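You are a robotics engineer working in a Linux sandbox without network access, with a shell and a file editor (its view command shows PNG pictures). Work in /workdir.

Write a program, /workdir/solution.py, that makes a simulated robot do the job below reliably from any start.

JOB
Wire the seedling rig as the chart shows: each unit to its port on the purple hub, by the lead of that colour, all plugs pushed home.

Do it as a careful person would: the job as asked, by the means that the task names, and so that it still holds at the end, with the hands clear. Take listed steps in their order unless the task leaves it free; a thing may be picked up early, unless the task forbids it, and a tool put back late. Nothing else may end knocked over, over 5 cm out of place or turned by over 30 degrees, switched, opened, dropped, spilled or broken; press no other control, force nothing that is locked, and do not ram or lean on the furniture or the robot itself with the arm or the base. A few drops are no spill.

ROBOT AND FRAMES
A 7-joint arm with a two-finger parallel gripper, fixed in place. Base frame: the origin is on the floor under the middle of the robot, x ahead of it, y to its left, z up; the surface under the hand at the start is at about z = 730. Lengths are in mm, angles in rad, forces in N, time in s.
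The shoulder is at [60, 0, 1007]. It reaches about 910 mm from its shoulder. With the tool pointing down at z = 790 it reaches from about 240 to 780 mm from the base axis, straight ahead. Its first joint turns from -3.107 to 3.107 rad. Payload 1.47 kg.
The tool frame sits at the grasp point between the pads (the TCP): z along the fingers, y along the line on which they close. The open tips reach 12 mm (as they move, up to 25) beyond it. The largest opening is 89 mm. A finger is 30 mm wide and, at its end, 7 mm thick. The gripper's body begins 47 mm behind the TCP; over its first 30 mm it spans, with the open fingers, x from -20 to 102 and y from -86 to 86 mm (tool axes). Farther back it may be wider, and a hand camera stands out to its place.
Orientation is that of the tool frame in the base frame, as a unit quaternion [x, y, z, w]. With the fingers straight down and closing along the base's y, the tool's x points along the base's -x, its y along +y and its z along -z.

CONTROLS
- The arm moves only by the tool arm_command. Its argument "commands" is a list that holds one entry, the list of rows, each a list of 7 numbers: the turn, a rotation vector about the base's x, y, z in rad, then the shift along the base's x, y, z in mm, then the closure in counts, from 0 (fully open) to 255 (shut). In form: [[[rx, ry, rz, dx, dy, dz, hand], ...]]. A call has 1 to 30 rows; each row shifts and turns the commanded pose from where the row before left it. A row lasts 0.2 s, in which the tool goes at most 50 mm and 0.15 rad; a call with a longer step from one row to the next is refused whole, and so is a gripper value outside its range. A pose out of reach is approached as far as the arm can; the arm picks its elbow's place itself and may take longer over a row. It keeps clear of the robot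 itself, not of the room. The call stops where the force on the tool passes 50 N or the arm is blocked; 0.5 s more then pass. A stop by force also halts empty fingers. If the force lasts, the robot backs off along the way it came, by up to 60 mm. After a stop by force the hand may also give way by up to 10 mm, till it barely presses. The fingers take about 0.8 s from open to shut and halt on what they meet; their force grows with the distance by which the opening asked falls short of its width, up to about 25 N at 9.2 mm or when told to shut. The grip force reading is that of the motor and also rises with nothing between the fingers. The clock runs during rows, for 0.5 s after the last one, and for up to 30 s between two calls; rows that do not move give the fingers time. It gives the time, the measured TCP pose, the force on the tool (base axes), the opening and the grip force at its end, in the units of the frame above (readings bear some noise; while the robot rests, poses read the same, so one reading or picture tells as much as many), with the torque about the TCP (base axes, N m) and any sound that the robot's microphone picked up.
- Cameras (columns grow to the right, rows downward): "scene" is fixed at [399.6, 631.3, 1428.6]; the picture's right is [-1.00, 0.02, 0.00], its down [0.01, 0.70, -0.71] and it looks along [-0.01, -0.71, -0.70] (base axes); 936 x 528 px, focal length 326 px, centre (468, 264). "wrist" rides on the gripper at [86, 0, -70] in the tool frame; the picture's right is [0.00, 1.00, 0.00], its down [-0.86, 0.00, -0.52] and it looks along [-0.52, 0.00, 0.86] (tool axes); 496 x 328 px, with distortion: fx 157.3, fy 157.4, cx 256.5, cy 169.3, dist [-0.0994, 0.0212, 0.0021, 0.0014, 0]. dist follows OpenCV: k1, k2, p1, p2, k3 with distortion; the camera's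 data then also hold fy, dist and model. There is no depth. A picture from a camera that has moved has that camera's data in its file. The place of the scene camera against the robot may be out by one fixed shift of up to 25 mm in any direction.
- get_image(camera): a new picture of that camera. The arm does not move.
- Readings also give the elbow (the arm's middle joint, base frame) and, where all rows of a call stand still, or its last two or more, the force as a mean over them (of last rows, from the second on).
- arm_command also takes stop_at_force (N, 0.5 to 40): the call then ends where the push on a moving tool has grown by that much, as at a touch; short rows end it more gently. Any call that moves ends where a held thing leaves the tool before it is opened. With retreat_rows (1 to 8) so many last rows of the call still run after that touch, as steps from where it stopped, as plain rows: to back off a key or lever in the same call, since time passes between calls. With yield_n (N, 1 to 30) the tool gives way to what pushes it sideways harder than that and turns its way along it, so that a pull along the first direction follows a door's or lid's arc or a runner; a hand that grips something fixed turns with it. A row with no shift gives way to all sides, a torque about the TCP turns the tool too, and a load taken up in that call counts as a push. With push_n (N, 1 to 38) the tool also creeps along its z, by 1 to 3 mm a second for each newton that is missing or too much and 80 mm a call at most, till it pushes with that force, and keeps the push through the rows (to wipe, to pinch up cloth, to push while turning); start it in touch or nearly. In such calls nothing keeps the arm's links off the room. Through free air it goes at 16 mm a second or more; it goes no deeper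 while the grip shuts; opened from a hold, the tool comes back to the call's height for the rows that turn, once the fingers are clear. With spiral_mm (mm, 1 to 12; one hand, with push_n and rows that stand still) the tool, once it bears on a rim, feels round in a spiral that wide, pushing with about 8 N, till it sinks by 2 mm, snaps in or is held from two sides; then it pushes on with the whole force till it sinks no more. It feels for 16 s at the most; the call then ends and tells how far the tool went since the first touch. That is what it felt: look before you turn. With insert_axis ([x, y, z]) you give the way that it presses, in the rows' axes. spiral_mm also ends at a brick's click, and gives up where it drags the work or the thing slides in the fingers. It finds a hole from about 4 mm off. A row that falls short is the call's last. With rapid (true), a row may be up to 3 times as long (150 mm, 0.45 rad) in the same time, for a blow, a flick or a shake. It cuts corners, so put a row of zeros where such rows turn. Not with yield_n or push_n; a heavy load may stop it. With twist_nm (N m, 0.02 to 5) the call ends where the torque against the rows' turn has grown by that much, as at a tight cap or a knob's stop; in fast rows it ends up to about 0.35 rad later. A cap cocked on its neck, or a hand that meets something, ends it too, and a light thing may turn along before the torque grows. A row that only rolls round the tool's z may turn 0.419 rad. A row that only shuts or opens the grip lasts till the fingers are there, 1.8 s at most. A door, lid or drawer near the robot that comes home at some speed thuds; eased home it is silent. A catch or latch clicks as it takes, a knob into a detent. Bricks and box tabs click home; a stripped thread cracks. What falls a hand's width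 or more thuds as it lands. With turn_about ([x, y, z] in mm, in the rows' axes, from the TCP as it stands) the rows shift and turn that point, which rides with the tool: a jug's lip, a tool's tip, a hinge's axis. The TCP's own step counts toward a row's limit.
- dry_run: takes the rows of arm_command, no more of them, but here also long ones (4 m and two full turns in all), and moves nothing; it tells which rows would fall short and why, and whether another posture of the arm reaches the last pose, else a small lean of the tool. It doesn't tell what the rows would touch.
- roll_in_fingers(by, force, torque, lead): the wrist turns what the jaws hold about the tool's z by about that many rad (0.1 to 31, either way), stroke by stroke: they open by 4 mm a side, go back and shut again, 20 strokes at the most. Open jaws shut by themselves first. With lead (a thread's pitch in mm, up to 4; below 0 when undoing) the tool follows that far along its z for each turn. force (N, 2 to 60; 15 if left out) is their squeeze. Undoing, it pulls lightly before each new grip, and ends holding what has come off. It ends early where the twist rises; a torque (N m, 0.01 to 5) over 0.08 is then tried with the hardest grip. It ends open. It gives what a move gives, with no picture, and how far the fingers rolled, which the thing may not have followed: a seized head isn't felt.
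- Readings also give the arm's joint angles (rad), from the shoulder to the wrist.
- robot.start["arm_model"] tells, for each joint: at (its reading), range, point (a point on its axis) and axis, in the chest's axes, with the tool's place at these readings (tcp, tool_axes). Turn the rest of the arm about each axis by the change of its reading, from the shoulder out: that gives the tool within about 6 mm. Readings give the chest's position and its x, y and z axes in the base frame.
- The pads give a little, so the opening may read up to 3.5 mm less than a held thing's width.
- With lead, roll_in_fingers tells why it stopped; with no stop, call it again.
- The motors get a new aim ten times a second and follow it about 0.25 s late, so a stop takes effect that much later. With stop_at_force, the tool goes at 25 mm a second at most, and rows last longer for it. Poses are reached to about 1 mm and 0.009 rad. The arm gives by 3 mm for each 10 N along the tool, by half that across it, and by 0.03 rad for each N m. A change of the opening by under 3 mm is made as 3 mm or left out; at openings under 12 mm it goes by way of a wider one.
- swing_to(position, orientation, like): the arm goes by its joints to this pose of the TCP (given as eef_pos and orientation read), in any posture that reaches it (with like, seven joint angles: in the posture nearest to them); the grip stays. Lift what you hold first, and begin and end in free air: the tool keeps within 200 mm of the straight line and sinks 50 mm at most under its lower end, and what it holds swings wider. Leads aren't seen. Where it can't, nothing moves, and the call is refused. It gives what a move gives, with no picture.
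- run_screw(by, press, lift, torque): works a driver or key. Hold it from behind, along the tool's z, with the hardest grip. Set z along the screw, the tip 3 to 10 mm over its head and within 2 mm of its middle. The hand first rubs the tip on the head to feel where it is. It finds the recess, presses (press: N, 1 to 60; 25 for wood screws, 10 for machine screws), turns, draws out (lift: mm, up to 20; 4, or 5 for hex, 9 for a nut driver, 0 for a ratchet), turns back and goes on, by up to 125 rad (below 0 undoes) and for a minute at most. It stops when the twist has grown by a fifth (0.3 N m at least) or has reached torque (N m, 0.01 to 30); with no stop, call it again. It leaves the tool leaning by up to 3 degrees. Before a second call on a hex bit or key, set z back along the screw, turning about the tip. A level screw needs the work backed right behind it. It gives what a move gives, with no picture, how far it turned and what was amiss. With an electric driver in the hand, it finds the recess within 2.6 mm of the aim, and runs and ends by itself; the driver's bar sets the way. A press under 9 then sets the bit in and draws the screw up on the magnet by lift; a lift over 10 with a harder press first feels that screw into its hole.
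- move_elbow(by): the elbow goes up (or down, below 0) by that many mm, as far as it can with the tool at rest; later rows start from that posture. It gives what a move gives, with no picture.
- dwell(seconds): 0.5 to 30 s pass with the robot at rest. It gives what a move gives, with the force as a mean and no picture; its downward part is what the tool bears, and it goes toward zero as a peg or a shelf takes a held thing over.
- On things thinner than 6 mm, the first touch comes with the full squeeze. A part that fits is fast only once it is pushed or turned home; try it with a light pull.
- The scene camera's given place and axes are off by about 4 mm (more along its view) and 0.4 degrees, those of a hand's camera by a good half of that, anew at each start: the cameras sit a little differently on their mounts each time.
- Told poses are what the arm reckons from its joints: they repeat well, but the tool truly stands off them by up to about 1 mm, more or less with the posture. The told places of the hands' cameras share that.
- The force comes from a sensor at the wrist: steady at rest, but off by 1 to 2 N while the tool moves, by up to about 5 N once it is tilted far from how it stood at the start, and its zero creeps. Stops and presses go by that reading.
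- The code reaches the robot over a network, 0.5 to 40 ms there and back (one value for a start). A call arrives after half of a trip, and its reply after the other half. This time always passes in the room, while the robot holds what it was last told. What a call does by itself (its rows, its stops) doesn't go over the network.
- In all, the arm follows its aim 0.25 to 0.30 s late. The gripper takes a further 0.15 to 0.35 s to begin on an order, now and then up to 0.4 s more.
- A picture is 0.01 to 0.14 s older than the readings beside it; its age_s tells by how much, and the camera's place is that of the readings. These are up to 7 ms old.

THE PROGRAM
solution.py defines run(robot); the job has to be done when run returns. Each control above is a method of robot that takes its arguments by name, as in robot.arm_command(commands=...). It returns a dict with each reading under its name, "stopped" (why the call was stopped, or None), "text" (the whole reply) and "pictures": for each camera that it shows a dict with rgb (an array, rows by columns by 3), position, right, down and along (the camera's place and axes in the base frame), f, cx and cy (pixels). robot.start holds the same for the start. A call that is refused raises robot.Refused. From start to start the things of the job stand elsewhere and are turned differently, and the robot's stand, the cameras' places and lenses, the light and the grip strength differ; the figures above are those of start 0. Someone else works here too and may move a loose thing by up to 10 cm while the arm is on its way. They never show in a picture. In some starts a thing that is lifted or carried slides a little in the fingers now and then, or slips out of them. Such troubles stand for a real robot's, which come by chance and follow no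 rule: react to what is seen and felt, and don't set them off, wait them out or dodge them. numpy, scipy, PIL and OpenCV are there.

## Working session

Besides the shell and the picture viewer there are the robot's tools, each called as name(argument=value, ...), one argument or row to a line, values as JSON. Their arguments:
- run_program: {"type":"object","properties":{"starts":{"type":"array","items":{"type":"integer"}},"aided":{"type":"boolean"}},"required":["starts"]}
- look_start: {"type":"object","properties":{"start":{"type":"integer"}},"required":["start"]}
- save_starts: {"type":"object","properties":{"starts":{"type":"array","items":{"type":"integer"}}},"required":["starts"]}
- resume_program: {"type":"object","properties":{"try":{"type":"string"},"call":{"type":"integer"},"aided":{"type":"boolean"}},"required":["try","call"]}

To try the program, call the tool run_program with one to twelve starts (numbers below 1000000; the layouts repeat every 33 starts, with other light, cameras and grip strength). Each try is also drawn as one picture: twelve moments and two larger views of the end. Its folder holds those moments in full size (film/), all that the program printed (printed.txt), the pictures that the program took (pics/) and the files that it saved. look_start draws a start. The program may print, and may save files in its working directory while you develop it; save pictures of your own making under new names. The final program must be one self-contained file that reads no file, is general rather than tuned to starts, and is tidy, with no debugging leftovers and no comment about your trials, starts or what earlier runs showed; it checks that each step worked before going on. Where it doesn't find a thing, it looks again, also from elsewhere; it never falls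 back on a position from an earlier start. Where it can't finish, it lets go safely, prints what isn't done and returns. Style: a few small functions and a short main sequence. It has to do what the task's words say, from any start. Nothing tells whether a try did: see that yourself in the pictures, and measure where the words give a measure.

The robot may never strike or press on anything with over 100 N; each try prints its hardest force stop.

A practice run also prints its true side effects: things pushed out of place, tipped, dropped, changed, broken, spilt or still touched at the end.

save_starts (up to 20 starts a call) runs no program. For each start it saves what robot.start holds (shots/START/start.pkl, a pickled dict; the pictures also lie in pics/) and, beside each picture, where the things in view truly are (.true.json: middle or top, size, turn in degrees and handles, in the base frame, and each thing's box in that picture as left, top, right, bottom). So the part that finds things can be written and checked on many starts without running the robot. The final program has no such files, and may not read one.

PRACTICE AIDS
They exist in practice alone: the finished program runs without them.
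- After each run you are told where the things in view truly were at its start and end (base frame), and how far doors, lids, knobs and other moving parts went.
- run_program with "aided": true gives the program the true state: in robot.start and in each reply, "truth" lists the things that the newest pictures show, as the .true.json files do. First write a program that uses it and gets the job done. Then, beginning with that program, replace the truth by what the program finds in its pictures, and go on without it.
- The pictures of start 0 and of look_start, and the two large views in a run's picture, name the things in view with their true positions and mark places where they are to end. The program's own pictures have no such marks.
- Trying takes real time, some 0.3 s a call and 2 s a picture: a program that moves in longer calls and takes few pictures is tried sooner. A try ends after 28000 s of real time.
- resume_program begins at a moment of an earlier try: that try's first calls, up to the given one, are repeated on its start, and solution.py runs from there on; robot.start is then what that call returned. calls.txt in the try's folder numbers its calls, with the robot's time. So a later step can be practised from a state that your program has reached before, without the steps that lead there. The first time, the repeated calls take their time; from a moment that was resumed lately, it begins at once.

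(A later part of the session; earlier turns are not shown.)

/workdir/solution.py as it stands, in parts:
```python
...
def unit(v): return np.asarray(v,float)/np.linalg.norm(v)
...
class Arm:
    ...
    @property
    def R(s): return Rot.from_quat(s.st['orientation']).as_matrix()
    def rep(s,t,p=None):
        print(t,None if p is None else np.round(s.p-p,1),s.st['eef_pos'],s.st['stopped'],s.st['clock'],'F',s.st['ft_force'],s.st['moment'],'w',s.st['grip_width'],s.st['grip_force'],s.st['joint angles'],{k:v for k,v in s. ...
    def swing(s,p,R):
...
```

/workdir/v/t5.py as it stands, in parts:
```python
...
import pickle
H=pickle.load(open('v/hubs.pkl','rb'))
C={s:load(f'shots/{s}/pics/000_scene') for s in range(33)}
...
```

```bash
cd /workdir; mkdir -p src; cat > src/10_head.py <<'E'
"""Wire the seedling rig.

The sockets face up and the leads lie flat. A plug is therefore taken with the hand leaning far
over its cord, swung upright and pushed in by feel until it snaps. A plug that can't be taken that
way where it lies is first laid on the free strip of bench in front of the rig.

Once the rig is found, all is reckoned in its frame: x from the row of ports toward the units, y to
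the left, z up from the bench. A pose is (x, y, z, heading, lean) of the TCP: the hand camera is on
the side of the heading, and with a positive lean the fingers point that way.
"""
import itertools
from collections import namedtuple

import cv2
import numpy as np
from scipy.optimize import least_squares
from scipy.spatial.transform import Rotation

# The chart: lead, unit, port.
CHART = [("red", "SOIL", "C"), ("yellow", "LIGHT", "A"), ("green", "TANK", "B"),
         ("white", "FAN", "P1"), ("blue", "AIR", "D"), ("black", "PUMP", "P2")]

# The rig.
BENCH_Z, BOARD, DECK = 730.0, 12.0, 40.0
PORTS = {name: np.array([0.0, 110 - 44 * i, DECK]) for i, name in enumerate("A B C D P1 P2".split())}
UNITS = {name: np.array([91.0, 180 - 72 * i, DECK])
         for i, name in enumerate("SOIL LIGHT AIR TANK PUMP FAN".split())}
SOCKETS = {**PORTS, **UNITS}

# A plug: the radius and length of its body, the length of its strain relief and of its pin.
RADIUS, BODY, RELIEF = 6.0, 26.0, 10.0
PIN = {"red": 14.0, "yellow": 14.0, "green": 14.0, "blue": 14.0, "white": 10.0, "black": 10.0}

# The hand, in the tool frame.
TIP, HALF_PAD = 24.3, 15.0
HAND = np.array([(x, side * y, z) for side in (-1, 0, 1) for x, y, z in [
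    (18, 45, -15), (-18, 45, -15), (10, 65, -50), (-10, 65, -50), (24, 45, -47), (-24, 45, -47),
    (-55, 25, -80), (-55, 25, -120), (100, 14, -66), (112, 14, -86), (79, 14, -78),
    (37, 45, -150), (-37, 45, -150)]], float)

UP = np.array([0.0, 0.0, 1.0])


class Trouble(Exception):
    """A step that could not be done as planned."""


def toward(heading):
    return np.array([np.cos(heading), np.sin(heading), 0.0])


def wrap(angle):
    return (angle + np.pi) % (2 * np.pi) - np.pi


def turn(vector):
    return Rotation.from_rotvec(vector).as_matrix()


def axes_of(pose):
    """The tool's axes (as columns) at a pose."""
    out, c, s = toward(pose[3]), np.cos(pose[4]), np.sin(pose[4])
    return np.column_stack([c * out + s * UP, [out[1], -out[0], 0.0], s * out - c * UP])


def pose_with(point, place, heading, lean):
    """The pose that brings a point of the tool frame to a place."""
    pose = np.array([0.0, 0.0, 0.0, heading, lean])
    pose[:3] = place - axes_of(pose) @ point
    return pose


def raised(pose, by):
    return pose + [0, 0, by, 0, 0]


def steps(poses, stride=35.0):
    """The way through some poses, cut into rows."""
    way = []
    for a, b in zip(poses, poses[1:]):
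        count = int(max(np.linalg.norm((b - a)[:3]) / stride, np.linalg.norm((b - a)[3:]) / 0.13)) + 1
        way += [a + (b - a) * (i + 1) / count for i in range(count)]
    return way


def ground(points, reach=0.0):
    """The height of the highest part of the rig within reach of each point."""
    x, y = points[..., 0], np.abs(points[..., 1])
    height = np.zeros(x.shape)
    for front, back, side, top in [(-53, 137, 222, BOARD), (-37, 19, 141, DECK), (63, 135, 208, DECK),
                                   (110, 135, 205, 84)]:
        height[(x > front - reach) & (x < back + reach) & (y < side + reach)] = top
    return height


def headroom(points, reach=0.0):
    """How far each point is above the rig, the bench and the leaning chart behind the rig."""
    behind = points[..., 0] + reach - 150
    chart = np.where((behind > 0) & (np.abs(points[..., 1]) < 340 + reach), np.minimum(2 * behind, 290), 0)
    return points[..., 2] - np.maximum(ground(points, reach), chart)


E
cat > src/20_arm.py <<'E'
class Chain:
    """The arm's joints. Postures come in batches, so that many can be tried at once."""

    def __init__(self, start, origin, frame):
        model, chest = start["arm_model"], np.array(start["chest position"])
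        self.zero, self.limits = np.array(model["at"]), np.array(model["range"])
        self.limits[1:4] = [(-1.0, 1.7), (-1.6, 1.6), (0.55, 3.0)]
        self.points = (np.array(model["point"]) + chest - origin) @ frame
        self.axes = np.array(model["axis"]) @ frame
        self.axes /= np.linalg.norm(self.axes, axis=1)[:, None]
        self.tcp = (np.array(model["tcp"]) + chest - origin) @ frame
        self.tool = frame.T @ np.array(model["tool_axes"]).T
        self.shoulder, self.yaw = self.points[0], np.arctan2(frame[1, 0], frame[0, 0])
        self.pole = (np.array([-100.0, 175.0, 0.0]) - origin) @ frame

    def forward(self, postures):
        """The TCP, the tool's axes, and a point and the axis of each joint."""
        count = len(postures)
        turns = turn((self.axes * (postures - self.zero)[..., None]).reshape(-1, 3)).reshape(count, 7, 3, 3)
        axes, shift, points, ways = np.tile(np.eye(3), (count, 1, 1)), np.zeros((count, 3)), [], []
        for i in range(7):
            points.append(axes @ self.points[i] + shift)
            ways.append(axes @ self.axes[i])
            axes = axes @ turns[:, i]
            shift = points[-1] - axes @ self.points[i]
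        return axes @ self.tcp + shift, axes @ self.tool, np.stack(points, 1), np.stack(ways, 1)

    def approach(self, postures, pose, rounds):
        """Least joint motion toward a pose, as the arm itself moves. Also tells who got there."""
        goal = axes_of(pose)
        for _ in range(rounds):
            tcp, tool, points, ways = self.forward(postures)
            spin = Rotation.from_matrix(goal @ tool.transpose(0, 2, 1)).as_rotvec()
            error = np.hstack([(pose[:3] - tcp) / 300, spin])
            jacobian = np.concatenate([np.cross(ways, tcp[:, None] - points) / 300, ways], 2)
            square = jacobian.transpose(0, 2, 1) @ jacobian + 3e-4 * np.eye(6)
            change = (jacobian @ np.linalg.solve(square, error[..., None]))[..., 0]
            change /= np.maximum(1, np.abs(change).max(1) / 0.5)[:, None]
            postures = np.clip(postures + change, *self.limits.T)
        return postures, np.linalg.norm(error, axis=1) < 0.004

    def ease(self, postures):
        """How far (rad) each posture is from a joint's end; below 0 if the arm would hit something."""
        tcp, tool, points, _ = self.forward(postures)
        hand = tcp[:, None] + HAND @ tool.transpose(0, 2, 1)
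        wrist = np.stack([points[:, 5], points[:, 6], tcp - 250 * tool[:, :, 2]], 1)
        clear = (headroom(hand, 4).min(1) > 8) & (headroom(wrist, 50).min(1) > 70)
        for parts, gap in ((hand, 120), (wrist, 150)):
            off = parts - self.shoulder
            off[..., 2] = np.maximum(off[..., 2] - 40, 0)
            clear &= np.linalg.norm(off, axis=2).min(1) > gap
        parts = np.concatenate([hand, wrist, points[:, 3:4]], 1)
        clear &= np.linalg.norm((parts - self.pole)[..., :2], axis=2).min(1) > 130
        room = np.minimum(postures - self.limits[:, 0], self.limits[:, 1] - postures).min(1)
        return np.where(clear, room, -1.0)

    def follow(self, postures, way):
        """Where each posture ends along a way, and its least ease on it."""
        postures, ease = postures.copy(), np.ones(len(postures))
        for pose in way:
            alive = np.flatnonzero(ease > 0)
            if not len(alive):
                break
            after, reached = self.approach(postures[alive], pose, 3)
            smooth = reached & (np.abs(after - postures[alive]).max(1) < 0.45)
            ease[alive] = np.minimum(ease[alive], np.where(smooth, self.ease(after), -1.0))
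            postures[alive] = after
        return postures, ease

    def postures(self, pose, present):
        """A spread of postures that reach a pose."""
        out = pose[:3] - 200 * axes_of(pose)[:, 2] - self.shoulder
        bearing = np.arctan2(out[1], out[0]) + self.yaw
        seeds = [(bearing - elbow, 0.3, elbow, 2.0, roll, bend, spin) for elbow, roll, bend, spin
                 in itertools.product((-0.6, 0, 0.6), (-1.4, 0, 1.4), (-0.7, 1.0), (-2.0, 0, 2.0))]
        found, reached = self.approach(np.array([present] + seeds), pose, 25)
        return found[reached & (self.ease(found) > 0.05)]


class Arm:
    """The robot's controls, in the frame of the rig."""

    def __init__(self, robot):
        self.robot, self.state, self.closure, self.sounds = robot, robot.start, 0, ""
        self.mount = np.zeros(6)
        self.set_frame(BENCH_Z * UP, 0.0)

    def set_frame(self, origin, yaw):
        self.origin, self.frame = origin, turn(yaw * UP)
        self.chain = Chain(self.robot.start, origin, self.frame)
        self.aim = self.place, self.axes

    @property
    def place(self):
        return (np.array(self.state["eef_pos"]) - self.origin) @ self.frame

    @property
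    def axes(self):
        return self.frame.T @ Rotation.from_quat(self.state["orientation"]).as_matrix()

    @property
    def pose(self):
        axes = self.axes
        return np.array([*self.place, np.arctan2(axes[0, 1], -axes[1, 1]), np.arctan2(axes[2, 0], -axes[2, 2])])

    @property
    def posture(self):
        return np.array(self.state["joint angles"])

    @property
    def force(self):
        return np.array(self.state.get("mean force", self.state["ft_force"])) @ self.frame

    @property
    def width(self):
        return self.state["grip_width"]

    def take(self, reply):
        self.state = reply
        self.sounds += str(reply.get("heard", ""))
        if reply["stopped"]:
            self.aim = self.place, self.axes

    def rows(self, moves, **options):
        """Send (turn, shift) steps. Tells whether they all ran."""
        for first in range(0, len(moves), 30):
            rows = []
            for spin, shift in moves[first:first + 30]:
                self.aim = self.aim[0] + shift, turn(spin) @ self.aim[1]
                rows.append([*map(float, self.frame @ spin), *map(float, self.frame @ shift), self.closure])
            self.take(self.robot.arm_command(commands=[rows], **options))
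            if self.state["stopped"]:
                return False
        return True

    def shift(self, by, count=1, **options):
        return self.rows([(np.zeros(3), np.asarray(by, float) / count)] * count, **options)

    def rest(self, count=2, **options):
        return self.shift([0, 0, 0], count, **options)

    def open_to(self, width):
        self.closure = int(round(255 * (1 - width / 89)))
        self.rest(1)

    def way_to(self, poses, stride=35.0):
        """The rows' poses from here through the given ones; the first turn goes the short way round."""
        here = self.pose
        here[3] = poses[0][3] + wrap(here[3] - poses[0][3])
        return steps([here, *poses], stride)

    def go(self, *poses, stride=35.0, **options):
        """Move along straight lines. Tells whether the move ran to its end."""
        (place, axes), moves = self.aim, []
        for pose in self.way_to(poses, stride):
            spin, shift = Rotation.from_matrix(axes_of(pose) @ axes.T).as_rotvec(), pose[:3] - place
            parts = int(max(np.linalg.norm(spin) / 0.148, np.linalg.norm(shift) / 49)) + 1
            moves += [(spin / parts, shift / parts)] * parts
            place, axes = pose[:3], axes_of(pose)
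        return self.rows(moves, **options)

    def settle(self, pose):
        """Take out the last millimetre."""
        for _ in range(3):
            spin, shift = Rotation.from_matrix(axes_of(pose) @ self.axes.T).as_rotvec(), pose[:3] - self.place
            if np.linalg.norm(shift) > 8 or np.linalg.norm(spin) > 0.1:
                raise Trouble("the hand is not where it was sent")
            if np.linalg.norm(shift) < 0.5 and np.linalg.norm(spin) < 0.008:
                return
            self.rows([(0.8 * spin, 0.8 * shift)])

    def swing(self, posture):
        """Go to a posture by the joints."""
        tcp, tool = (part[0] for part in self.chain.forward(posture[None])[:2])
        self.take(self.robot.swing_to(position=(self.origin + self.frame @ tcp).tolist(), like=posture.tolist(),
                                      orientation=Rotation.from_matrix(self.frame @ tool).as_quat().tolist()))
        if not self.state["stopped"]:
            self.aim = tcp, tool

    def look(self):
        picture = self.robot.get_image(camera="wrist")["pictures"]["wrist"]
        return View(picture, self.origin, self.frame, self.mount)


def lowest(pose):
    """The height of the hand's lowest point at a pose."""
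    parts = np.vstack([HAND, [(HALF_PAD, 0, TIP), (-HALF_PAD, 0, TIP)]])
    return pose[2] + (parts @ axes_of(pose)[2]).min()


def aloft(pose, height=135.0):
    """The pose, raised if need be till the hand clears the plugs and cords that stand on the rig."""
    return raised(pose, max(0.0, height - lowest(pose)))


def best_posture(arm, pose, way=()):
    """The (cost, posture) for a pose from which a way can be followed, or None."""
    starts = arm.chain.postures(pose, arm.posture)
    if not len(starts):
        return None
    ease = np.minimum(arm.chain.follow(starts, way)[1], arm.chain.ease(starts))
    cost = 0.15 * np.abs(starts - arm.posture).max(1) + 0.3 * np.abs(starts[:, 2]) + 4 * np.maximum(0.35 - ease, 0)
    cost[ease < 0.08] = np.inf
    return (cost.min(), starts[cost.argmin()]) if np.isfinite(cost.min()) else None


def travel(arm, pose, posture):
    """Bring the empty hand to a pose that is aloft, in the given posture, staying above the cords."""
    if lowest(arm.pose) < 130:
        arm.go(aloft(arm.pose))
    chain, share = arm.chain, np.linspace(0, 1, 14)[:, None]
    for lift in (0, 60, 120, 200):
        ends = np.array([chain.follow(q[None], steps([p, raised(p, lift)]))[0][0]
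                         for p, q in ((arm.pose, arm.posture), (pose, posture))])
        between = ends[0] + share * (ends[1] - ends[0])
        tcp, tool = chain.forward(between)[:2]
        hand = tcp[:, None] + np.vstack([HAND, TIP * UP]) @ tool.transpose(0, 2, 1)
        if hand[..., 2].min() < 115 or headroom(hand, 20).min() < 30 or chain.ease(between[1:]).min() < 0:
            continue
        try:
            if lift:
                arm.go(raised(arm.pose, lift))
            arm.swing(ends[1])
        except arm.robot.Refused:
            continue
        if lift or np.linalg.norm(arm.place - pose[:3]) > 3:
            arm.go(pose)
        if np.linalg.norm(arm.place - pose[:3]) < 5:
            return
    raise Trouble("the arm found no way there")


def look_at(arm, spot, height=250.0, headings=None):
    """A picture from above a spot."""
    options = []
    for lean in (0.3, 0.6, 0.9):
        for heading in np.arange(8) * np.pi / 4 if headings is None else headings:
            pose = aloft(pose_with(np.array([86.0, 0, -70]), np.array([*spot[:2], height]), heading, lean))
            pose[:3] -= toward(heading) * pose[2] * np.tan(lean - 0.3) * 0.6
            found = best_posture(arm, pose)
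            if found:
                options.append((found[0] + lean, pose, found[1]))
        if options:
            break
    for _, pose, posture in sorted(options, key=lambda option: option[0])[:3]:
        try:
            travel(arm, pose, posture)
            return arm.look()
        except Trouble:
            continue
    raise Trouble("the camera can't get there")


E
cat > src/30_rig.py <<'E'
class View:
    """A picture and its camera. The mount is a turn and a shift of the camera, in its own axes."""

    def __init__(self, picture, origin, frame, mount):
        self.picture, self.rgb = picture, np.asarray(picture["rgb"], np.float32)
        axes = frame.T @ np.column_stack([picture[name] for name in ("right", "down", "along")])
        self.place = (np.array(picture["position"]) - origin) @ frame + axes @ mount[3:]
        self.axes = axes @ turn(mount[:3])

    def project(self, points):
        """The column and the row at which each point shows."""
        lens, seen = self.picture, (points - self.place) @ self.axes
        depth = np.maximum(seen[..., 2], 1e-3)
        x, y = np.clip(seen[..., 0] / depth, -9, 9), np.clip(seen[..., 1] / depth, -9, 9)
        k1, k2, p1, p2, k3 = lens.get("dist", np.zeros(5))
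        r = x * x + y * y
        scale = 1 + r * (k1 + r * (k2 + r * k3))
        return (lens["cx"] + lens["f"] * (x * scale + 2 * p1 * x * y + p2 * (r + 2 * x * x)),
                lens["cy"] + lens.get("fy", lens["f"]) * (y * scale + 2 * p2 * x * y + p1 * (r + 2 * y * y)))

    def sample(self, image, points):
        """What an image of this view holds at a two-way table of points."""
        columns, rows = self.project(points)
        return cv2.remap(image, columns.astype(np.float32), rows.astype(np.float32), cv2.INTER_LINEAR)


def grid(centre, half_x, half_y, pitch):
    x, y = (pitch * np.arange(-int(half / pitch), int(half / pitch) + 1) for half in (half_x, half_y))
    return np.stack(np.broadcast_arrays(x[:, None], y[None], 0.0), -1) + centre


def evenly(mask):
    return (mask / mask.sum()).astype(np.float32)


def spot_rig(view):
    """The (score, place, yaw) of the best match for the purple hub with its ports and the units behind."""
    points = grid([400, 100, DECK], 500, 700, 4)
    red, green, blue = np.moveaxis(np.log(view.sample(view.rgb, points) + 12), -1, 0)
    purple = np.clip((np.minimum(blue - green, 2 * (red - green)) - 0.05) / 0.2, 0, 1)
    light = (red + green + blue) / 3
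    light = np.clip((light - cv2.GaussianBlur(light, (0, 0), 5)) / 0.4, -1, 1)
    best = (0.0, None, None)
    for yaw in np.radians(np.arange(-90, 120, 2)):
        x, y, _ = np.moveaxis(grid([0, 0, 0], 220, 220, 4) @ turn(yaw * UP), -1, 0)
        to_port = np.hypot(x, np.min([np.abs(y - port[1]) for port in PORTS.values()], 0))
        units = (np.abs(x - 97) < 30) & (np.min([np.abs(y - unit[1]) for unit in UNITS.values()], 0) < 22)
        hub, inner, outer = ((np.abs(x + 9) < 27 + rim) & (np.abs(y) < 140 + rim) for rim in (0, 14, 32))
        hub, ports = hub & (to_port > 15), evenly(to_port < 11)
        score = (cv2.filter2D(purple, -1, evenly(hub) - evenly(outer & ~inner) - ports / 2)
                 + cv2.filter2D(light, -1, (ports - evenly(hub & (x > -12)) + evenly(units)) / 2))
        if score.max() > best[0]:
            best = (score.max(), points.reshape(-1, 3)[score.argmax()] - DECK * UP, yaw)
    return best


def find_rig(arm):
    """Put the arm's frame roughly on the rig."""
    first = [View(picture, arm.origin, arm.frame, arm.mount) for picture in arm.robot.start["pictures"].values()]
    score, place, yaw = max((spot_rig(view) for view in first), key=lambda match: match[0])
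    for bearing in (0.4, 1.0, -0.3, 1.5):
        if score > 1.0:
            break
        score, place, yaw = spot_rig(look_at(arm, 400 * toward(bearing), 450, [bearing]))
    if score <= 1.0:
        raise Trouble("the rig was not found")
    arm.set_frame(arm.origin + place, yaw)


def spot_holes(view, radius):
    """Each socket whose dark hole shows within a radius of its place, with the hole's pixel."""
    for socket in SOCKETS.values():
        points = grid(socket, radius + 12, radius + 12, 0.4)
        grey = np.log(view.sample(view.rgb, points).mean(2) + 8)
        dark = cv2.GaussianBlur(grey, (0, 0), 1.5 / 0.4)
        ring = np.min([np.roll(dark, (int(15 * np.cos(a)), int(15 * np.sin(a))), (0, 1))
                       for a in np.arange(8) * np.pi / 4], 0)
        depth = np.where(np.linalg.norm(points - socket, axis=2) < radius, ring - dark, 0)
        if depth.max() > 0.12:
            weight = np.maximum(depth - 0.6 * depth.max(), 0)
            yield socket, np.array(view.project(np.tensordot(weight, points, 2) / weight.sum()))


def measure_rig(arm):
    """Fit the rig's place and the hand camera's mount to the sockets, seen from all sides."""
    pictures = []
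    for y, heading in ((0, 0.0), (90, 1.3), (90, 2.6), (-90, -1.3), (-90, -2.6)):
        try:
            pictures.append(look_at(arm, (45, y), 240, heading + np.array([0, -0.3, 0.3])).picture)
        except Trouble:
            continue
    origin, yaw = arm.origin, arm.chain.yaw

    def views(fit):
        return [View(picture, origin + fit[:3], turn((yaw + fit[3]) * UP), fit[4:]) for picture in pictures]

    def misses(fit, holes):
        return np.concatenate([np.array(view.project(socket)) - pixel
                               for view, found in zip(views(fit), holes) for socket, pixel in found])

    fit, spread = np.zeros(10), np.array([30, 30, 3, 0.1, 0.01, 0.01, 0.01, 4, 4, 4])
    for radius in (12, 12, 5, 3):
        holes = [list(spot_holes(view, radius)) for view in views(fit)]
        if sum(map(len, holes)) < 12:
            raise Trouble("too few sockets show")
        fit = least_squares(lambda f: np.r_[misses(f, holes) / 0.3, f / spread], fit, loss="soft_l1", x_scale=spread).x
    note("calib", len(pictures), sum(map(len, holes)), np.round(fit, 4), np.percentile(np.abs(misses(fit, holes)), [50, 90]).round(2))  # DEV
    if np.median(np.abs(misses(fit, holes))) > 0.6:
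        raise Trouble("the sockets don't fit the rig")
    arm.mount = fit[4:]
    arm.set_frame(origin + fit[:3], yaw + fit[3])


E
cat > src/dev.py <<'E'
import pickle, time, traceback
LOG = []
T0 = time.time()
def note(*a):
    with open("log.txt", "a") as f:
        print(*a, file=f)
class Spy:
    def __init__(s, robot):
        s.r = robot; s.start = robot.start; s.Refused = robot.Refused; s.n = 0; s.truth = robot.start.get("truth"); s.last = robot.start
    def __getattr__(s, name):
        def call(**k):
            s.n += 1
            try:
                r = getattr(s.r, name)(**k)
            except s.Refused as e:
                note(f"  #{s.n} {name} REFUSED", e); raise
            s.truth = r.get("truth", s.truth)
            if name == "get_image":
                LOG.append(dict(n=s.n, cam=k["camera"], pic=r["pictures"][k["camera"]], truth=r.get("truth"), state={a: b for a, b in s.last.items() if a not in ("pictures", "truth")}))
                note(f"  #{s.n} pic {k['camera']} {len(LOG)-1}")
            elif name != "dry_run":
                s.last = r
                opts = {a: b for a, b in k.items() if a not in ("commands", "position", "orientation", "like")}
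                note(f"  #{s.n} {name[:5]}", len(k["commands"][0]) if "commands" in k else "", opts or "", "t", r["clock"], "real", round(time.time() - T0), r["eef_pos"], "F", r.get("mean force", r["ft_force"]), "w", r["grip_width"], "q", [round(v, 2) for v in r["joint angles"]], r.get("heard", ""), (r["stopped"] or "")[:110])
            return r
        return call
def dump(arm):
    pickle.dump(dict(log=LOG, origin=arm.origin, frame=arm.frame, mount=arm.mount), open("data.pkl", "wb"))
def true_plugs(arm, colour=None):
    out = []
    for t in arm.robot.truth or []:
        if "plug" in t["name"] and (colour is None or t["name"].startswith(colour)):
            out.append((t["name"].split()[0], (np.array(t["centre"]) - arm.origin) @ arm.frame, wrap(np.radians(t["yaw"] + 90) - arm.chain.yaw), t["tilt"]))
    return out
E
cat > src/x_collect.py <<'E'
def run(robot):
    arm = Arm(Spy(robot))
    try:
        arm.open_to(28)
        find_rig(arm); measure_rig(arm)
        note("frame", arm.origin, arm.chain.yaw)
        for y in (330, -330):
            look_at(arm, (-50, y))
            P = [p for p in true_plugs(arm) if p[1][1] * y > 0]
            for col, c, h, _ in P[::2]:
                if np.cos(h) > 0: h += np.pi
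                opts = []
                for hd, lean in ((h, 1.047), (h, 0), (h + np.pi, 0), (h + np.pi, .4)):
                    low = pose_with(np.array([-12 * np.sign(lean), 0, 19]), c + 40 * UP, hd, lean)
                    f = best_posture(arm, aloft(low), steps([aloft(low), low]))
                    if f: break
                if f:
                    travel(arm, aloft(low), f[1]); arm.go(low); arm.look()
    except Exception:
        note(traceback.format_exc()); print("EXC")
    dump(arm)
E
cat src/10_head.py src/20_arm.py src/30_rig.py src/dev.py src/x_collect.py > solution.py
cat > v/fake.py <<'E'
import pickle, numpy as np, importlib.util, sys
from scipy.spatial.transform import Rotation
def load(path='solution.py'):
    sp=importlib.util.spec_from_file_location('S',path); S=importlib.util.module_from_spec(sp); sp.loader.exec_module(S); S.note=print; return S
class Fake:
    "kinematics-only stand-in for planning tests"
    class Refused(Exception): pass
    def __init__(s,S,start):
        s.start=pickle.load(open(f'shots/{start}/start.pkl','rb')); s.S=S; s.ch=S.Chain(s.start,np.zeros(3),np.eye(3)); s.q=np.array(s.start['joint angles']); s.w=89; s.n=0
    def rep(s):
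        p,R=s.ch.forward(s.q[None])[:2]
        return {'eef_pos':p[0].tolist(),'orientation':Rotation.from_matrix(R[0]).as_quat().tolist(),'joint angles':s.q.tolist(),'stopped':None,'grip_width':s.w,'ft_force':[0,0,0],'clock':0}
    def swing_to(s,position,orientation,like): s.n+=1; s.q=np.array(like); return s.rep()
    def arm_command(s,commands,**k):
        s.n+=1
        p,R=[x[0] for x in s.ch.forward(s.q[None])[:2]]
        for r in commands[0]:
            p=p+r[3:6]; R=s.S.turn(r[:3])@R; s.w=89*(1-r[6]/255)
            s.q=s.ch.approach(s.q[None],np.array([*p,np.arctan2(R[0,1],-R[1,1]),np.arctan2(R[2,0],-R[2,2])]),4)[0][0]
        return s.rep()
    def get_image(s,camera): return {'pictures':s.start['pictures']}
E
cat > v/t6.py <<'E'
from fake import *
import time
S=load(); H=pickle.load(open('v/hubs.pkl','rb'))
for s in (0,1,14,22,28):
    r=Fake(S,s); a=S.Arm(r); a.set_frame(np.array([*H[s][0][:2],730]),H[s][1]); t=time.time(); o=[]
    for spot,h,hd in [((45,y),240,hd+np.array([0,-.3,.3])) for y,hd in ((0, 0.0), (90, 1.3), (90, 2.6), (-90, -1.3), (-90, -2.6))]+[((-50,y),250,None) for y in (330,-330,500,-500)]+[((-120,y),250,None) for y in (0,150)]:
        n=r.n
        try: S.look_at(a,spot,h,hd); o.append((r.n-n,round(a.pose[3],1),round(a.pose[4],1)))
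        except S.Trouble as e: o.append('X')
    print(s,str(o).replace('np.float64',''),round(time.time()-t,1))
E
python3 v/t6.py
```

```text
0 [(1, (-0.3), (0.3)), (1, (1.0), (0.3)), (1, (2.3), (0.3)), (3, (-1.3), (0.3)), (3, (-2.3), (0.3)), (1, (-1.6), (0.3)), (1, (-2.4), (0.3)), (1, (0.0), (0.3)), (3, (-2.4), (0.3)), (1, (-2.4), (0.3)), (1, (-1.6), (0.3))] 0.9
1 [(1, (0.3), (0.3)), (1, (1.0), (0.3)), (1, (2.3), (0.3)), (3, (-1.0), (0.3)), 'X', (1, (1.6), (0.3)), (1, (0.0), (0.3)), (1, (1.6), (0.3)), (1, (-0.8), (0.3)), (1, (0.8), (0.3)), (1, (0.8), (0.3))] 0.8
14 [(1, (-0.3), (0.3)), (1, (1.0), (0.3)), (1, (2.3), (0.3)), (3, (-1.6), (0.3)), (3, (-2.3), (0.3)), (1, (-0.8), (0.3)), (1, (-2.4), (0.3)), (1, (-0.0), (0.3)), (3, (-1.6), (0.3)), (1, (-2.4), (0.3)), (1, (-2.4), (0.3))] 0.8
22 [(1, (0.3), (0.3)), (1, (1.0), (0.3)), (1, (2.3), (0.3)), (3, (-1.0), (0.3)), 'X', (1, (-0.0), (0.3)), (1, (0.8), (0.3)), (1, (1.6), (0.3)), (1, (-0.8), (0.3)), (1, (-0.8), (0.3)), (1, (-0.8), (0.3))] 0.9
28 [(1, (0.3), (0.3)), (1, (1.0), (0.3)), (1, (2.3), (0.3)), (3, (-1.3), (0.3)), (3, (-2.3), (0.3)), (1, (-0.8), (0.3)), (1, (-2.4), (0.3)), (1, (0.0), (0.3)), (1, (-1.6), (0.3)), (1, (-1.6), (0.3)), (1, (-1.6), (0.3))] 0.8
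```

```bash
cd /workdir && ls && ls src runs v && cat src/10_head.py
```

```text
pics
runs
shots
solution.py
src
start0
v
runs:
002_start1
004_start0
005_start0
006_start0
007_start0
008_start0

src:
10_head.py
20_arm.py
30_rig.py
dev.py
x_collect.py

v:
a.png
b.png
crop.py
fake.py
geo.py
hubs.pkl
lib0.py
mont.py
ortho.py
scenes0.png
scenes12.png
scenes18.png
scenes24.png
scenes30.png
scenes6.png
t1.py
t2.py
t3.py
t4.py
t5.py
t6.py
"""Wire the seedling rig.

The sockets face up and the leads lie flat. A plug is therefore taken with the hand leaning far
over its cord, swung upright and pushed in by feel until it snaps. A plug that can't be taken that
way where it lies is first laid on the free strip of bench in front of the rig.

Once the rig is found, all is reckoned in its frame: x from the row of ports toward the units, y to
the left, z up from the bench. A pose is (x, y, z, heading, lean) of the TCP: the hand camera is on
the side of the heading, and with a positive lean the fingers point that way.
"""
import itertools
from collections import namedtuple

import cv2
import numpy as np
from scipy.optimize import least_squares
from scipy.spatial.transform import Rotation

# The chart: lead, unit, port.
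CHART = [("red", "SOIL", "C"), ("yellow", "LIGHT", "A"), ("green", "TANK", "B"),
         ("white", "FAN", "P1"), ("blue", "AIR", "D"), ("black", "PUMP", "P2")]

# The rig.
BENCH_Z, BOARD, DECK = 730.0, 12.0, 40.0
PORTS = {name: np.array([0.0, 110 - 44 * i, DECK]) for i, name in enumerate("A B C D P1 P2".split())}
UNITS = {name: np.array([91.0, 180 - 72 * i, DECK])
         for i, name in enumerate("SOIL LIGHT AIR TANK PUMP FAN".split())}
SOCKETS = {**PORTS, **UNITS}

# A plug: the radius and length of its body, the length of its strain relief and of its pin.
RADIUS, BODY, RELIEF = 6.0, 26.0, 10.0
PIN = {"red": 14.0, "yellow": 14.0, "green": 14.0, "blue": 14.0, "white": 10.0, "black": 10.0}

# The hand, in the tool frame.
TIP, HALF_PAD = 24.3, 15.0
HAND = np.array([(x, side * y, z) for side in (-1, 0, 1) for x, y, z in [
    (18, 45, -15), (-18, 45, -15), (10, 65, -50), (-10, 65, -50), (24, 45, -47), (-24, 45, -47),
    (-55, 25, -80), (-55, 25, -120), (100, 14, -66), (112, 14, -86), (79, 14, -78),
    (37, 45, -150), (-37, 45, -150)]], float)

UP = np.array([0.0, 0.0, 1.0])


class Trouble(Exception):
    """A step that could not be done as planned."""


def toward(heading):
    return np.array([np.cos(heading), np.sin(heading), 0.0])


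def wrap(angle):
    return (angle + np.pi) % (2 * np.pi) - np.pi


def turn(vector):
    return Rotation.from_rotvec(vector).as_matrix()


def axes_of(pose):
    """The tool's axes (as columns) at a pose."""
    out, c, s = toward(pose[3]), np.cos(pose[4]), np.sin(pose[4])
    return np.column_stack([c * out + s * UP, [out[1], -out[0], 0.0], s * out - c * UP])


def pose_with(point, place, heading, lean):
    """The pose that brings a point of the tool frame to a place."""
    pose = np.array([0.0, 0.0, 0.0, heading, lean])
    pose[:3] = place - axes_of(pose) @ point
    return pose


def raised(pose, by):
    return pose + [0, 0, by, 0, 0]


def steps(poses, stride=35.0):
    """The way through some poses, cut into rows."""
    way = []
    for a, b in zip(poses, poses[1:]):
        count = int(max(np.linalg.norm((b - a)[:3]) / stride, np.linalg.norm((b - a)[3:]) / 0.13)) + 1
        way += [a + (b - a) * (i + 1) / count for i in range(count)]
    return way


def ground(points, reach=0.0):
    """The height of the highest part of the rig within reach of each point."""
    x, y = points[..., 0], np.abs(points[..., 1])
    height = np.zeros(x.shape)
    for front, back, side, top in [(-53, 137, 222, BOARD), (-37, 19, 141, DECK), (63, 135, 208, DECK),
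                                   (110, 135, 205, 84)]:
        height[(x > front - reach) & (x < back + reach) & (y < side + reach)] = top
    return height


def headroom(points, reach=0.0):
    """How far each point is above the rig, the bench and the leaning chart behind the rig."""
    behind = points[..., 0] + reach - 150
    chart = np.where((behind > 0) & (np.abs(points[..., 1]) < 340 + reach), np.minimum(2 * behind, 290), 0)
    return points[..., 2] - np.maximum(ground(points, reach), chart)
```

```bash
cd /workdir && cat src/20_arm.py
```

```text
class Chain:
    """The arm's joints. Postures come in batches, so that many can be tried at once."""

    def __init__(self, start, origin, frame):
        model, chest = start["arm_model"], np.array(start["chest position"])
        self.zero, self.limits = np.array(model["at"]), np.array(model["range"])
        self.limits[1:4] = [(-1.0, 1.7), (-1.6, 1.6), (0.55, 3.0)]
        self.points = (np.array(model["point"]) + chest - origin) @ frame
        self.axes = np.array(model["axis"]) @ frame
        self.axes /= np.linalg.norm(self.axes, axis=1)[:, None]
        self.tcp = (np.array(model["tcp"]) + chest - origin) @ frame
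        self.tool = frame.T @ np.array(model["tool_axes"]).T
        self.shoulder, self.yaw = self.points[0], np.arctan2(frame[1, 0], frame[0, 0])
        self.pole = (np.array([-100.0, 175.0, 0.0]) - origin) @ frame

    def forward(self, postures):
        """The TCP, the tool's axes, and a point and the axis of each joint."""
        count = len(postures)
        turns = turn((self.axes * (postures - self.zero)[..., None]).reshape(-1, 3)).reshape(count, 7, 3, 3)
        axes, shift, points, ways = np.tile(np.eye(3), (count, 1, 1)), np.zeros((count, 3)), [], []
        for i in range(7):
            points.append(axes @ self.points[i] + shift)
            ways.append(axes @ self.axes[i])
            axes = axes @ turns[:, i]
            shift = points[-1] - axes @ self.points[i]
        return axes @ self.tcp + shift, axes @ self.tool, np.stack(points, 1), np.stack(ways, 1)

    def approach(self, postures, pose, rounds):
        """Least joint motion toward a pose, as the arm itself moves. Also tells who got there."""
        goal = axes_of(pose)
        for _ in range(rounds):
            tcp, tool, points, ways = self.forward(postures)
            spin = Rotation.from_matrix(goal @ tool.transpose(0, 2, 1)).as_rotvec()
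            error = np.hstack([(pose[:3] - tcp) / 300, spin])
            jacobian = np.concatenate([np.cross(ways, tcp[:, None] - points) / 300, ways], 2)
            square = jacobian.transpose(0, 2, 1) @ jacobian + 3e-4 * np.eye(6)
            change = (jacobian @ np.linalg.solve(square, error[..., None]))[..., 0]
            change /= np.maximum(1, np.abs(change).max(1) / 0.5)[:, None]
            postures = np.clip(postures + change, *self.limits.T)
        return postures, np.linalg.norm(error, axis=1) < 0.004

    def ease(self, postures):
        """How far (rad) each posture is from a joint's end; below 0 if the arm would hit something."""
        tcp, tool, points, _ = self.forward(postures)
        hand = tcp[:, None] + HAND @ tool.transpose(0, 2, 1)
        wrist = np.stack([points[:, 5], points[:, 6], tcp - 250 * tool[:, :, 2]], 1)
        clear = (headroom(hand, 4).min(1) > 8) & (headroom(wrist, 50).min(1) > 70)
        for parts, gap in ((hand, 120), (wrist, 150)):
            off = parts - self.shoulder
            off[..., 2] = np.maximum(off[..., 2] - 40, 0)
            clear &= np.linalg.norm(off, axis=2).min(1) > gap
        parts = np.concatenate([hand, wrist, points[:, 3:4]], 1)
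        clear &= np.linalg.norm((parts - self.pole)[..., :2], axis=2).min(1) > 130
        room = np.minimum(postures - self.limits[:, 0], self.limits[:, 1] - postures).min(1)
        return np.where(clear, room, -1.0)

    def follow(self, postures, way):
        """Where each posture ends along a way, and its least ease on it."""
        postures, ease = postures.copy(), np.ones(len(postures))
        for pose in way:
            alive = np.flatnonzero(ease > 0)
            if not len(alive):
                break
            after, reached = self.approach(postures[alive], pose, 3)
            smooth = reached & (np.abs(after - postures[alive]).max(1) < 0.45)
            ease[alive] = np.minimum(ease[alive], np.where(smooth, self.ease(after), -1.0))
            postures[alive] = after
        return postures, ease

    def postures(self, pose, present):
        """A spread of postures that reach a pose."""
        out = pose[:3] - 200 * axes_of(pose)[:, 2] - self.shoulder
        bearing = np.arctan2(out[1], out[0]) + self.yaw
        seeds = [(bearing - elbow, 0.3, elbow, 2.0, roll, bend, spin) for elbow, roll, bend, spin
                 in itertools.product((-0.6, 0, 0.6), (-1.4, 0, 1.4), (-0.7, 1.0), (-2.0, 0, 2.0))]
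        found, reached = self.approach(np.array([present] + seeds), pose, 25)
        return found[reached & (self.ease(found) > 0.05)]


class Arm:
    """The robot's controls, in the frame of the rig."""

    def __init__(self, robot):
        self.robot, self.state, self.closure, self.sounds = robot, robot.start, 0, ""
        self.mount = np.zeros(6)
        self.set_frame(BENCH_Z * UP, 0.0)

    def set_frame(self, origin, yaw):
        self.origin, self.frame = origin, turn(yaw * UP)
        self.chain = Chain(self.robot.start, origin, self.frame)
        self.aim = self.place, self.axes

    @property
    def place(self):
        return (np.array(self.state["eef_pos"]) - self.origin) @ self.frame

    @property
    def axes(self):
        return self.frame.T @ Rotation.from_quat(self.state["orientation"]).as_matrix()

    @property
    def pose(self):
        axes = self.axes
        return np.array([*self.place, np.arctan2(axes[0, 1], -axes[1, 1]), np.arctan2(axes[2, 0], -axes[2, 2])])

    @property
    def posture(self):
        return np.array(self.state["joint angles"])

    @property
    def force(self):
        return np.array(self.state.get("mean force", self.state["ft_force"])) @ self.frame

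    @property
    def width(self):
        return self.state["grip_width"]

    def take(self, reply):
        self.state = reply
        self.sounds += str(reply.get("heard", ""))
        if reply["stopped"]:
            self.aim = self.place, self.axes

    def rows(self, moves, **options):
        """Send (turn, shift) steps. Tells whether they all ran."""
        for first in range(0, len(moves), 30):
            rows = []
            for spin, shift in moves[first:first + 30]:
                self.aim = self.aim[0] + shift, turn(spin) @ self.aim[1]
                rows.append([*map(float, self.frame @ spin), *map(float, self.frame @ shift), self.closure])
            self.take(self.robot.arm_command(commands=[rows], **options))
            if self.state["stopped"]:
                return False
        return True

    def shift(self, by, count=1, **options):
        return self.rows([(np.zeros(3), np.asarray(by, float) / count)] * count, **options)

    def rest(self, count=2, **options):
        return self.shift([0, 0, 0], count, **options)

    def open_to(self, width):
        self.closure = int(round(255 * (1 - width / 89)))
        self.rest(1)

    def way_to(self, poses, stride=35.0):
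        """The rows' poses from here through the given ones; the first turn goes the short way round."""
        here = self.pose
        here[3] = poses[0][3] + wrap(here[3] - poses[0][3])
        return steps([here, *poses], stride)

    def go(self, *poses, stride=35.0, **options):
        """Move along straight lines. Tells whether the move ran to its end."""
        (place, axes), moves = self.aim, []
        for pose in self.way_to(poses, stride):
            spin, shift = Rotation.from_matrix(axes_of(pose) @ axes.T).as_rotvec(), pose[:3] - place
            parts = int(max(np.linalg.norm(spin) / 0.148, np.linalg.norm(shift) / 49)) + 1
            moves += [(spin / parts, shift / parts)] * parts
            place, axes = pose[:3], axes_of(pose)
        return self.rows(moves, **options)

    def settle(self, pose):
        """Take out the last millimetre."""
        for _ in range(3):
            spin, shift = Rotation.from_matrix(axes_of(pose) @ self.axes.T).as_rotvec(), pose[:3] - self.place
            if np.linalg.norm(shift) > 8 or np.linalg.norm(spin) > 0.1:
                raise Trouble("the hand is not where it was sent")
            if np.linalg.norm(shift) < 0.5 and np.linalg.norm(spin) < 0.008:
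                return
            self.rows([(0.8 * spin, 0.8 * shift)])

    def swing(self, posture):
        """Go to a posture by the joints."""
        tcp, tool = (part[0] for part in self.chain.forward(posture[None])[:2])
        self.take(self.robot.swing_to(position=(self.origin + self.frame @ tcp).tolist(), like=posture.tolist(),
                                      orientation=Rotation.from_matrix(self.frame @ tool).as_quat().tolist()))
        if not self.state["stopped"]:
            self.aim = tcp, tool

    def look(self):
        picture = self.robot.get_image(camera="wrist")["pictures"]["wrist"]
        return View(picture, self.origin, self.frame, self.mount)


def lowest(pose):
    """The height of the hand's lowest point at a pose."""
    parts = np.vstack([HAND, [(HALF_PAD, 0, TIP), (-HALF_PAD, 0, TIP)]])
    return pose[2] + (parts @ axes_of(pose)[2]).min()


def aloft(pose, height=135.0):
    """The pose, raised if need be till the hand clears the plugs and cords that stand on the rig."""
    return raised(pose, max(0.0, height - lowest(pose)))


def best_posture(arm, pose, way=()):
    """The (cost, posture) for a pose from which a way can be followed, or None."""
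    starts = arm.chain.postures(pose, arm.posture)
    if not len(starts):
        return None
    ease = np.minimum(arm.chain.follow(starts, way)[1], arm.chain.ease(starts))
    cost = 0.15 * np.abs(starts - arm.posture).max(1) + 0.3 * np.abs(starts[:, 2]) + 4 * np.maximum(0.35 - ease, 0)
    cost[ease < 0.08] = np.inf
    return (cost.min(), starts[cost.argmin()]) if np.isfinite(cost.min()) else None


def travel(arm, pose, posture):
    """Bring the empty hand to a pose that is aloft, in the given posture, staying above the cords."""
    if lowest(arm.pose) < 130:
        arm.go(aloft(arm.pose))
    chain, share = arm.chain, np.linspace(0, 1, 14)[:, None]
    for lift in (0, 60, 120, 200):
        ends = np.array([chain.follow(q[None], steps([p, raised(p, lift)]))[0][0]
                         for p, q in ((arm.pose, arm.posture), (pose, posture))])
        between = ends[0] + share * (ends[1] - ends[0])
        tcp, tool = chain.forward(between)[:2]
        hand = tcp[:, None] + np.vstack([HAND, TIP * UP]) @ tool.transpose(0, 2, 1)
        if hand[..., 2].min() < 115 or headroom(hand, 20).min() < 30 or chain.ease(between[1:]).min() < 0:
            continue
        try:
            if lift:
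                arm.go(raised(arm.pose, lift))
            arm.swing(ends[1])
        except arm.robot.Refused:
            continue
        if lift or np.linalg.norm(arm.place - pose[:3]) > 3:
            arm.go(pose)
        if np.linalg.norm(arm.place - pose[:3]) < 5:
            return
    raise Trouble("the arm found no way there")


def look_at(arm, spot, height=250.0, headings=None):
    """A picture from above a spot."""
    options = []
    for lean in (0.3, 0.6, 0.9):
        for heading in np.arange(8) * np.pi / 4 if headings is None else headings:
            pose = aloft(pose_with(np.array([86.0, 0, -70]), np.array([*spot[:2], height]), heading, lean))
            pose[:3] -= toward(heading) * pose[2] * np.tan(lean - 0.3) * 0.6
            found = best_posture(arm, pose)
            if found:
                options.append((found[0] + lean, pose, found[1]))
        if options:
            break
    for _, pose, posture in sorted(options, key=lambda option: option[0])[:3]:
        try:
            travel(arm, pose, posture)
            return arm.look()
        except Trouble:
            continue
    raise Trouble("the camera can't get there")
```

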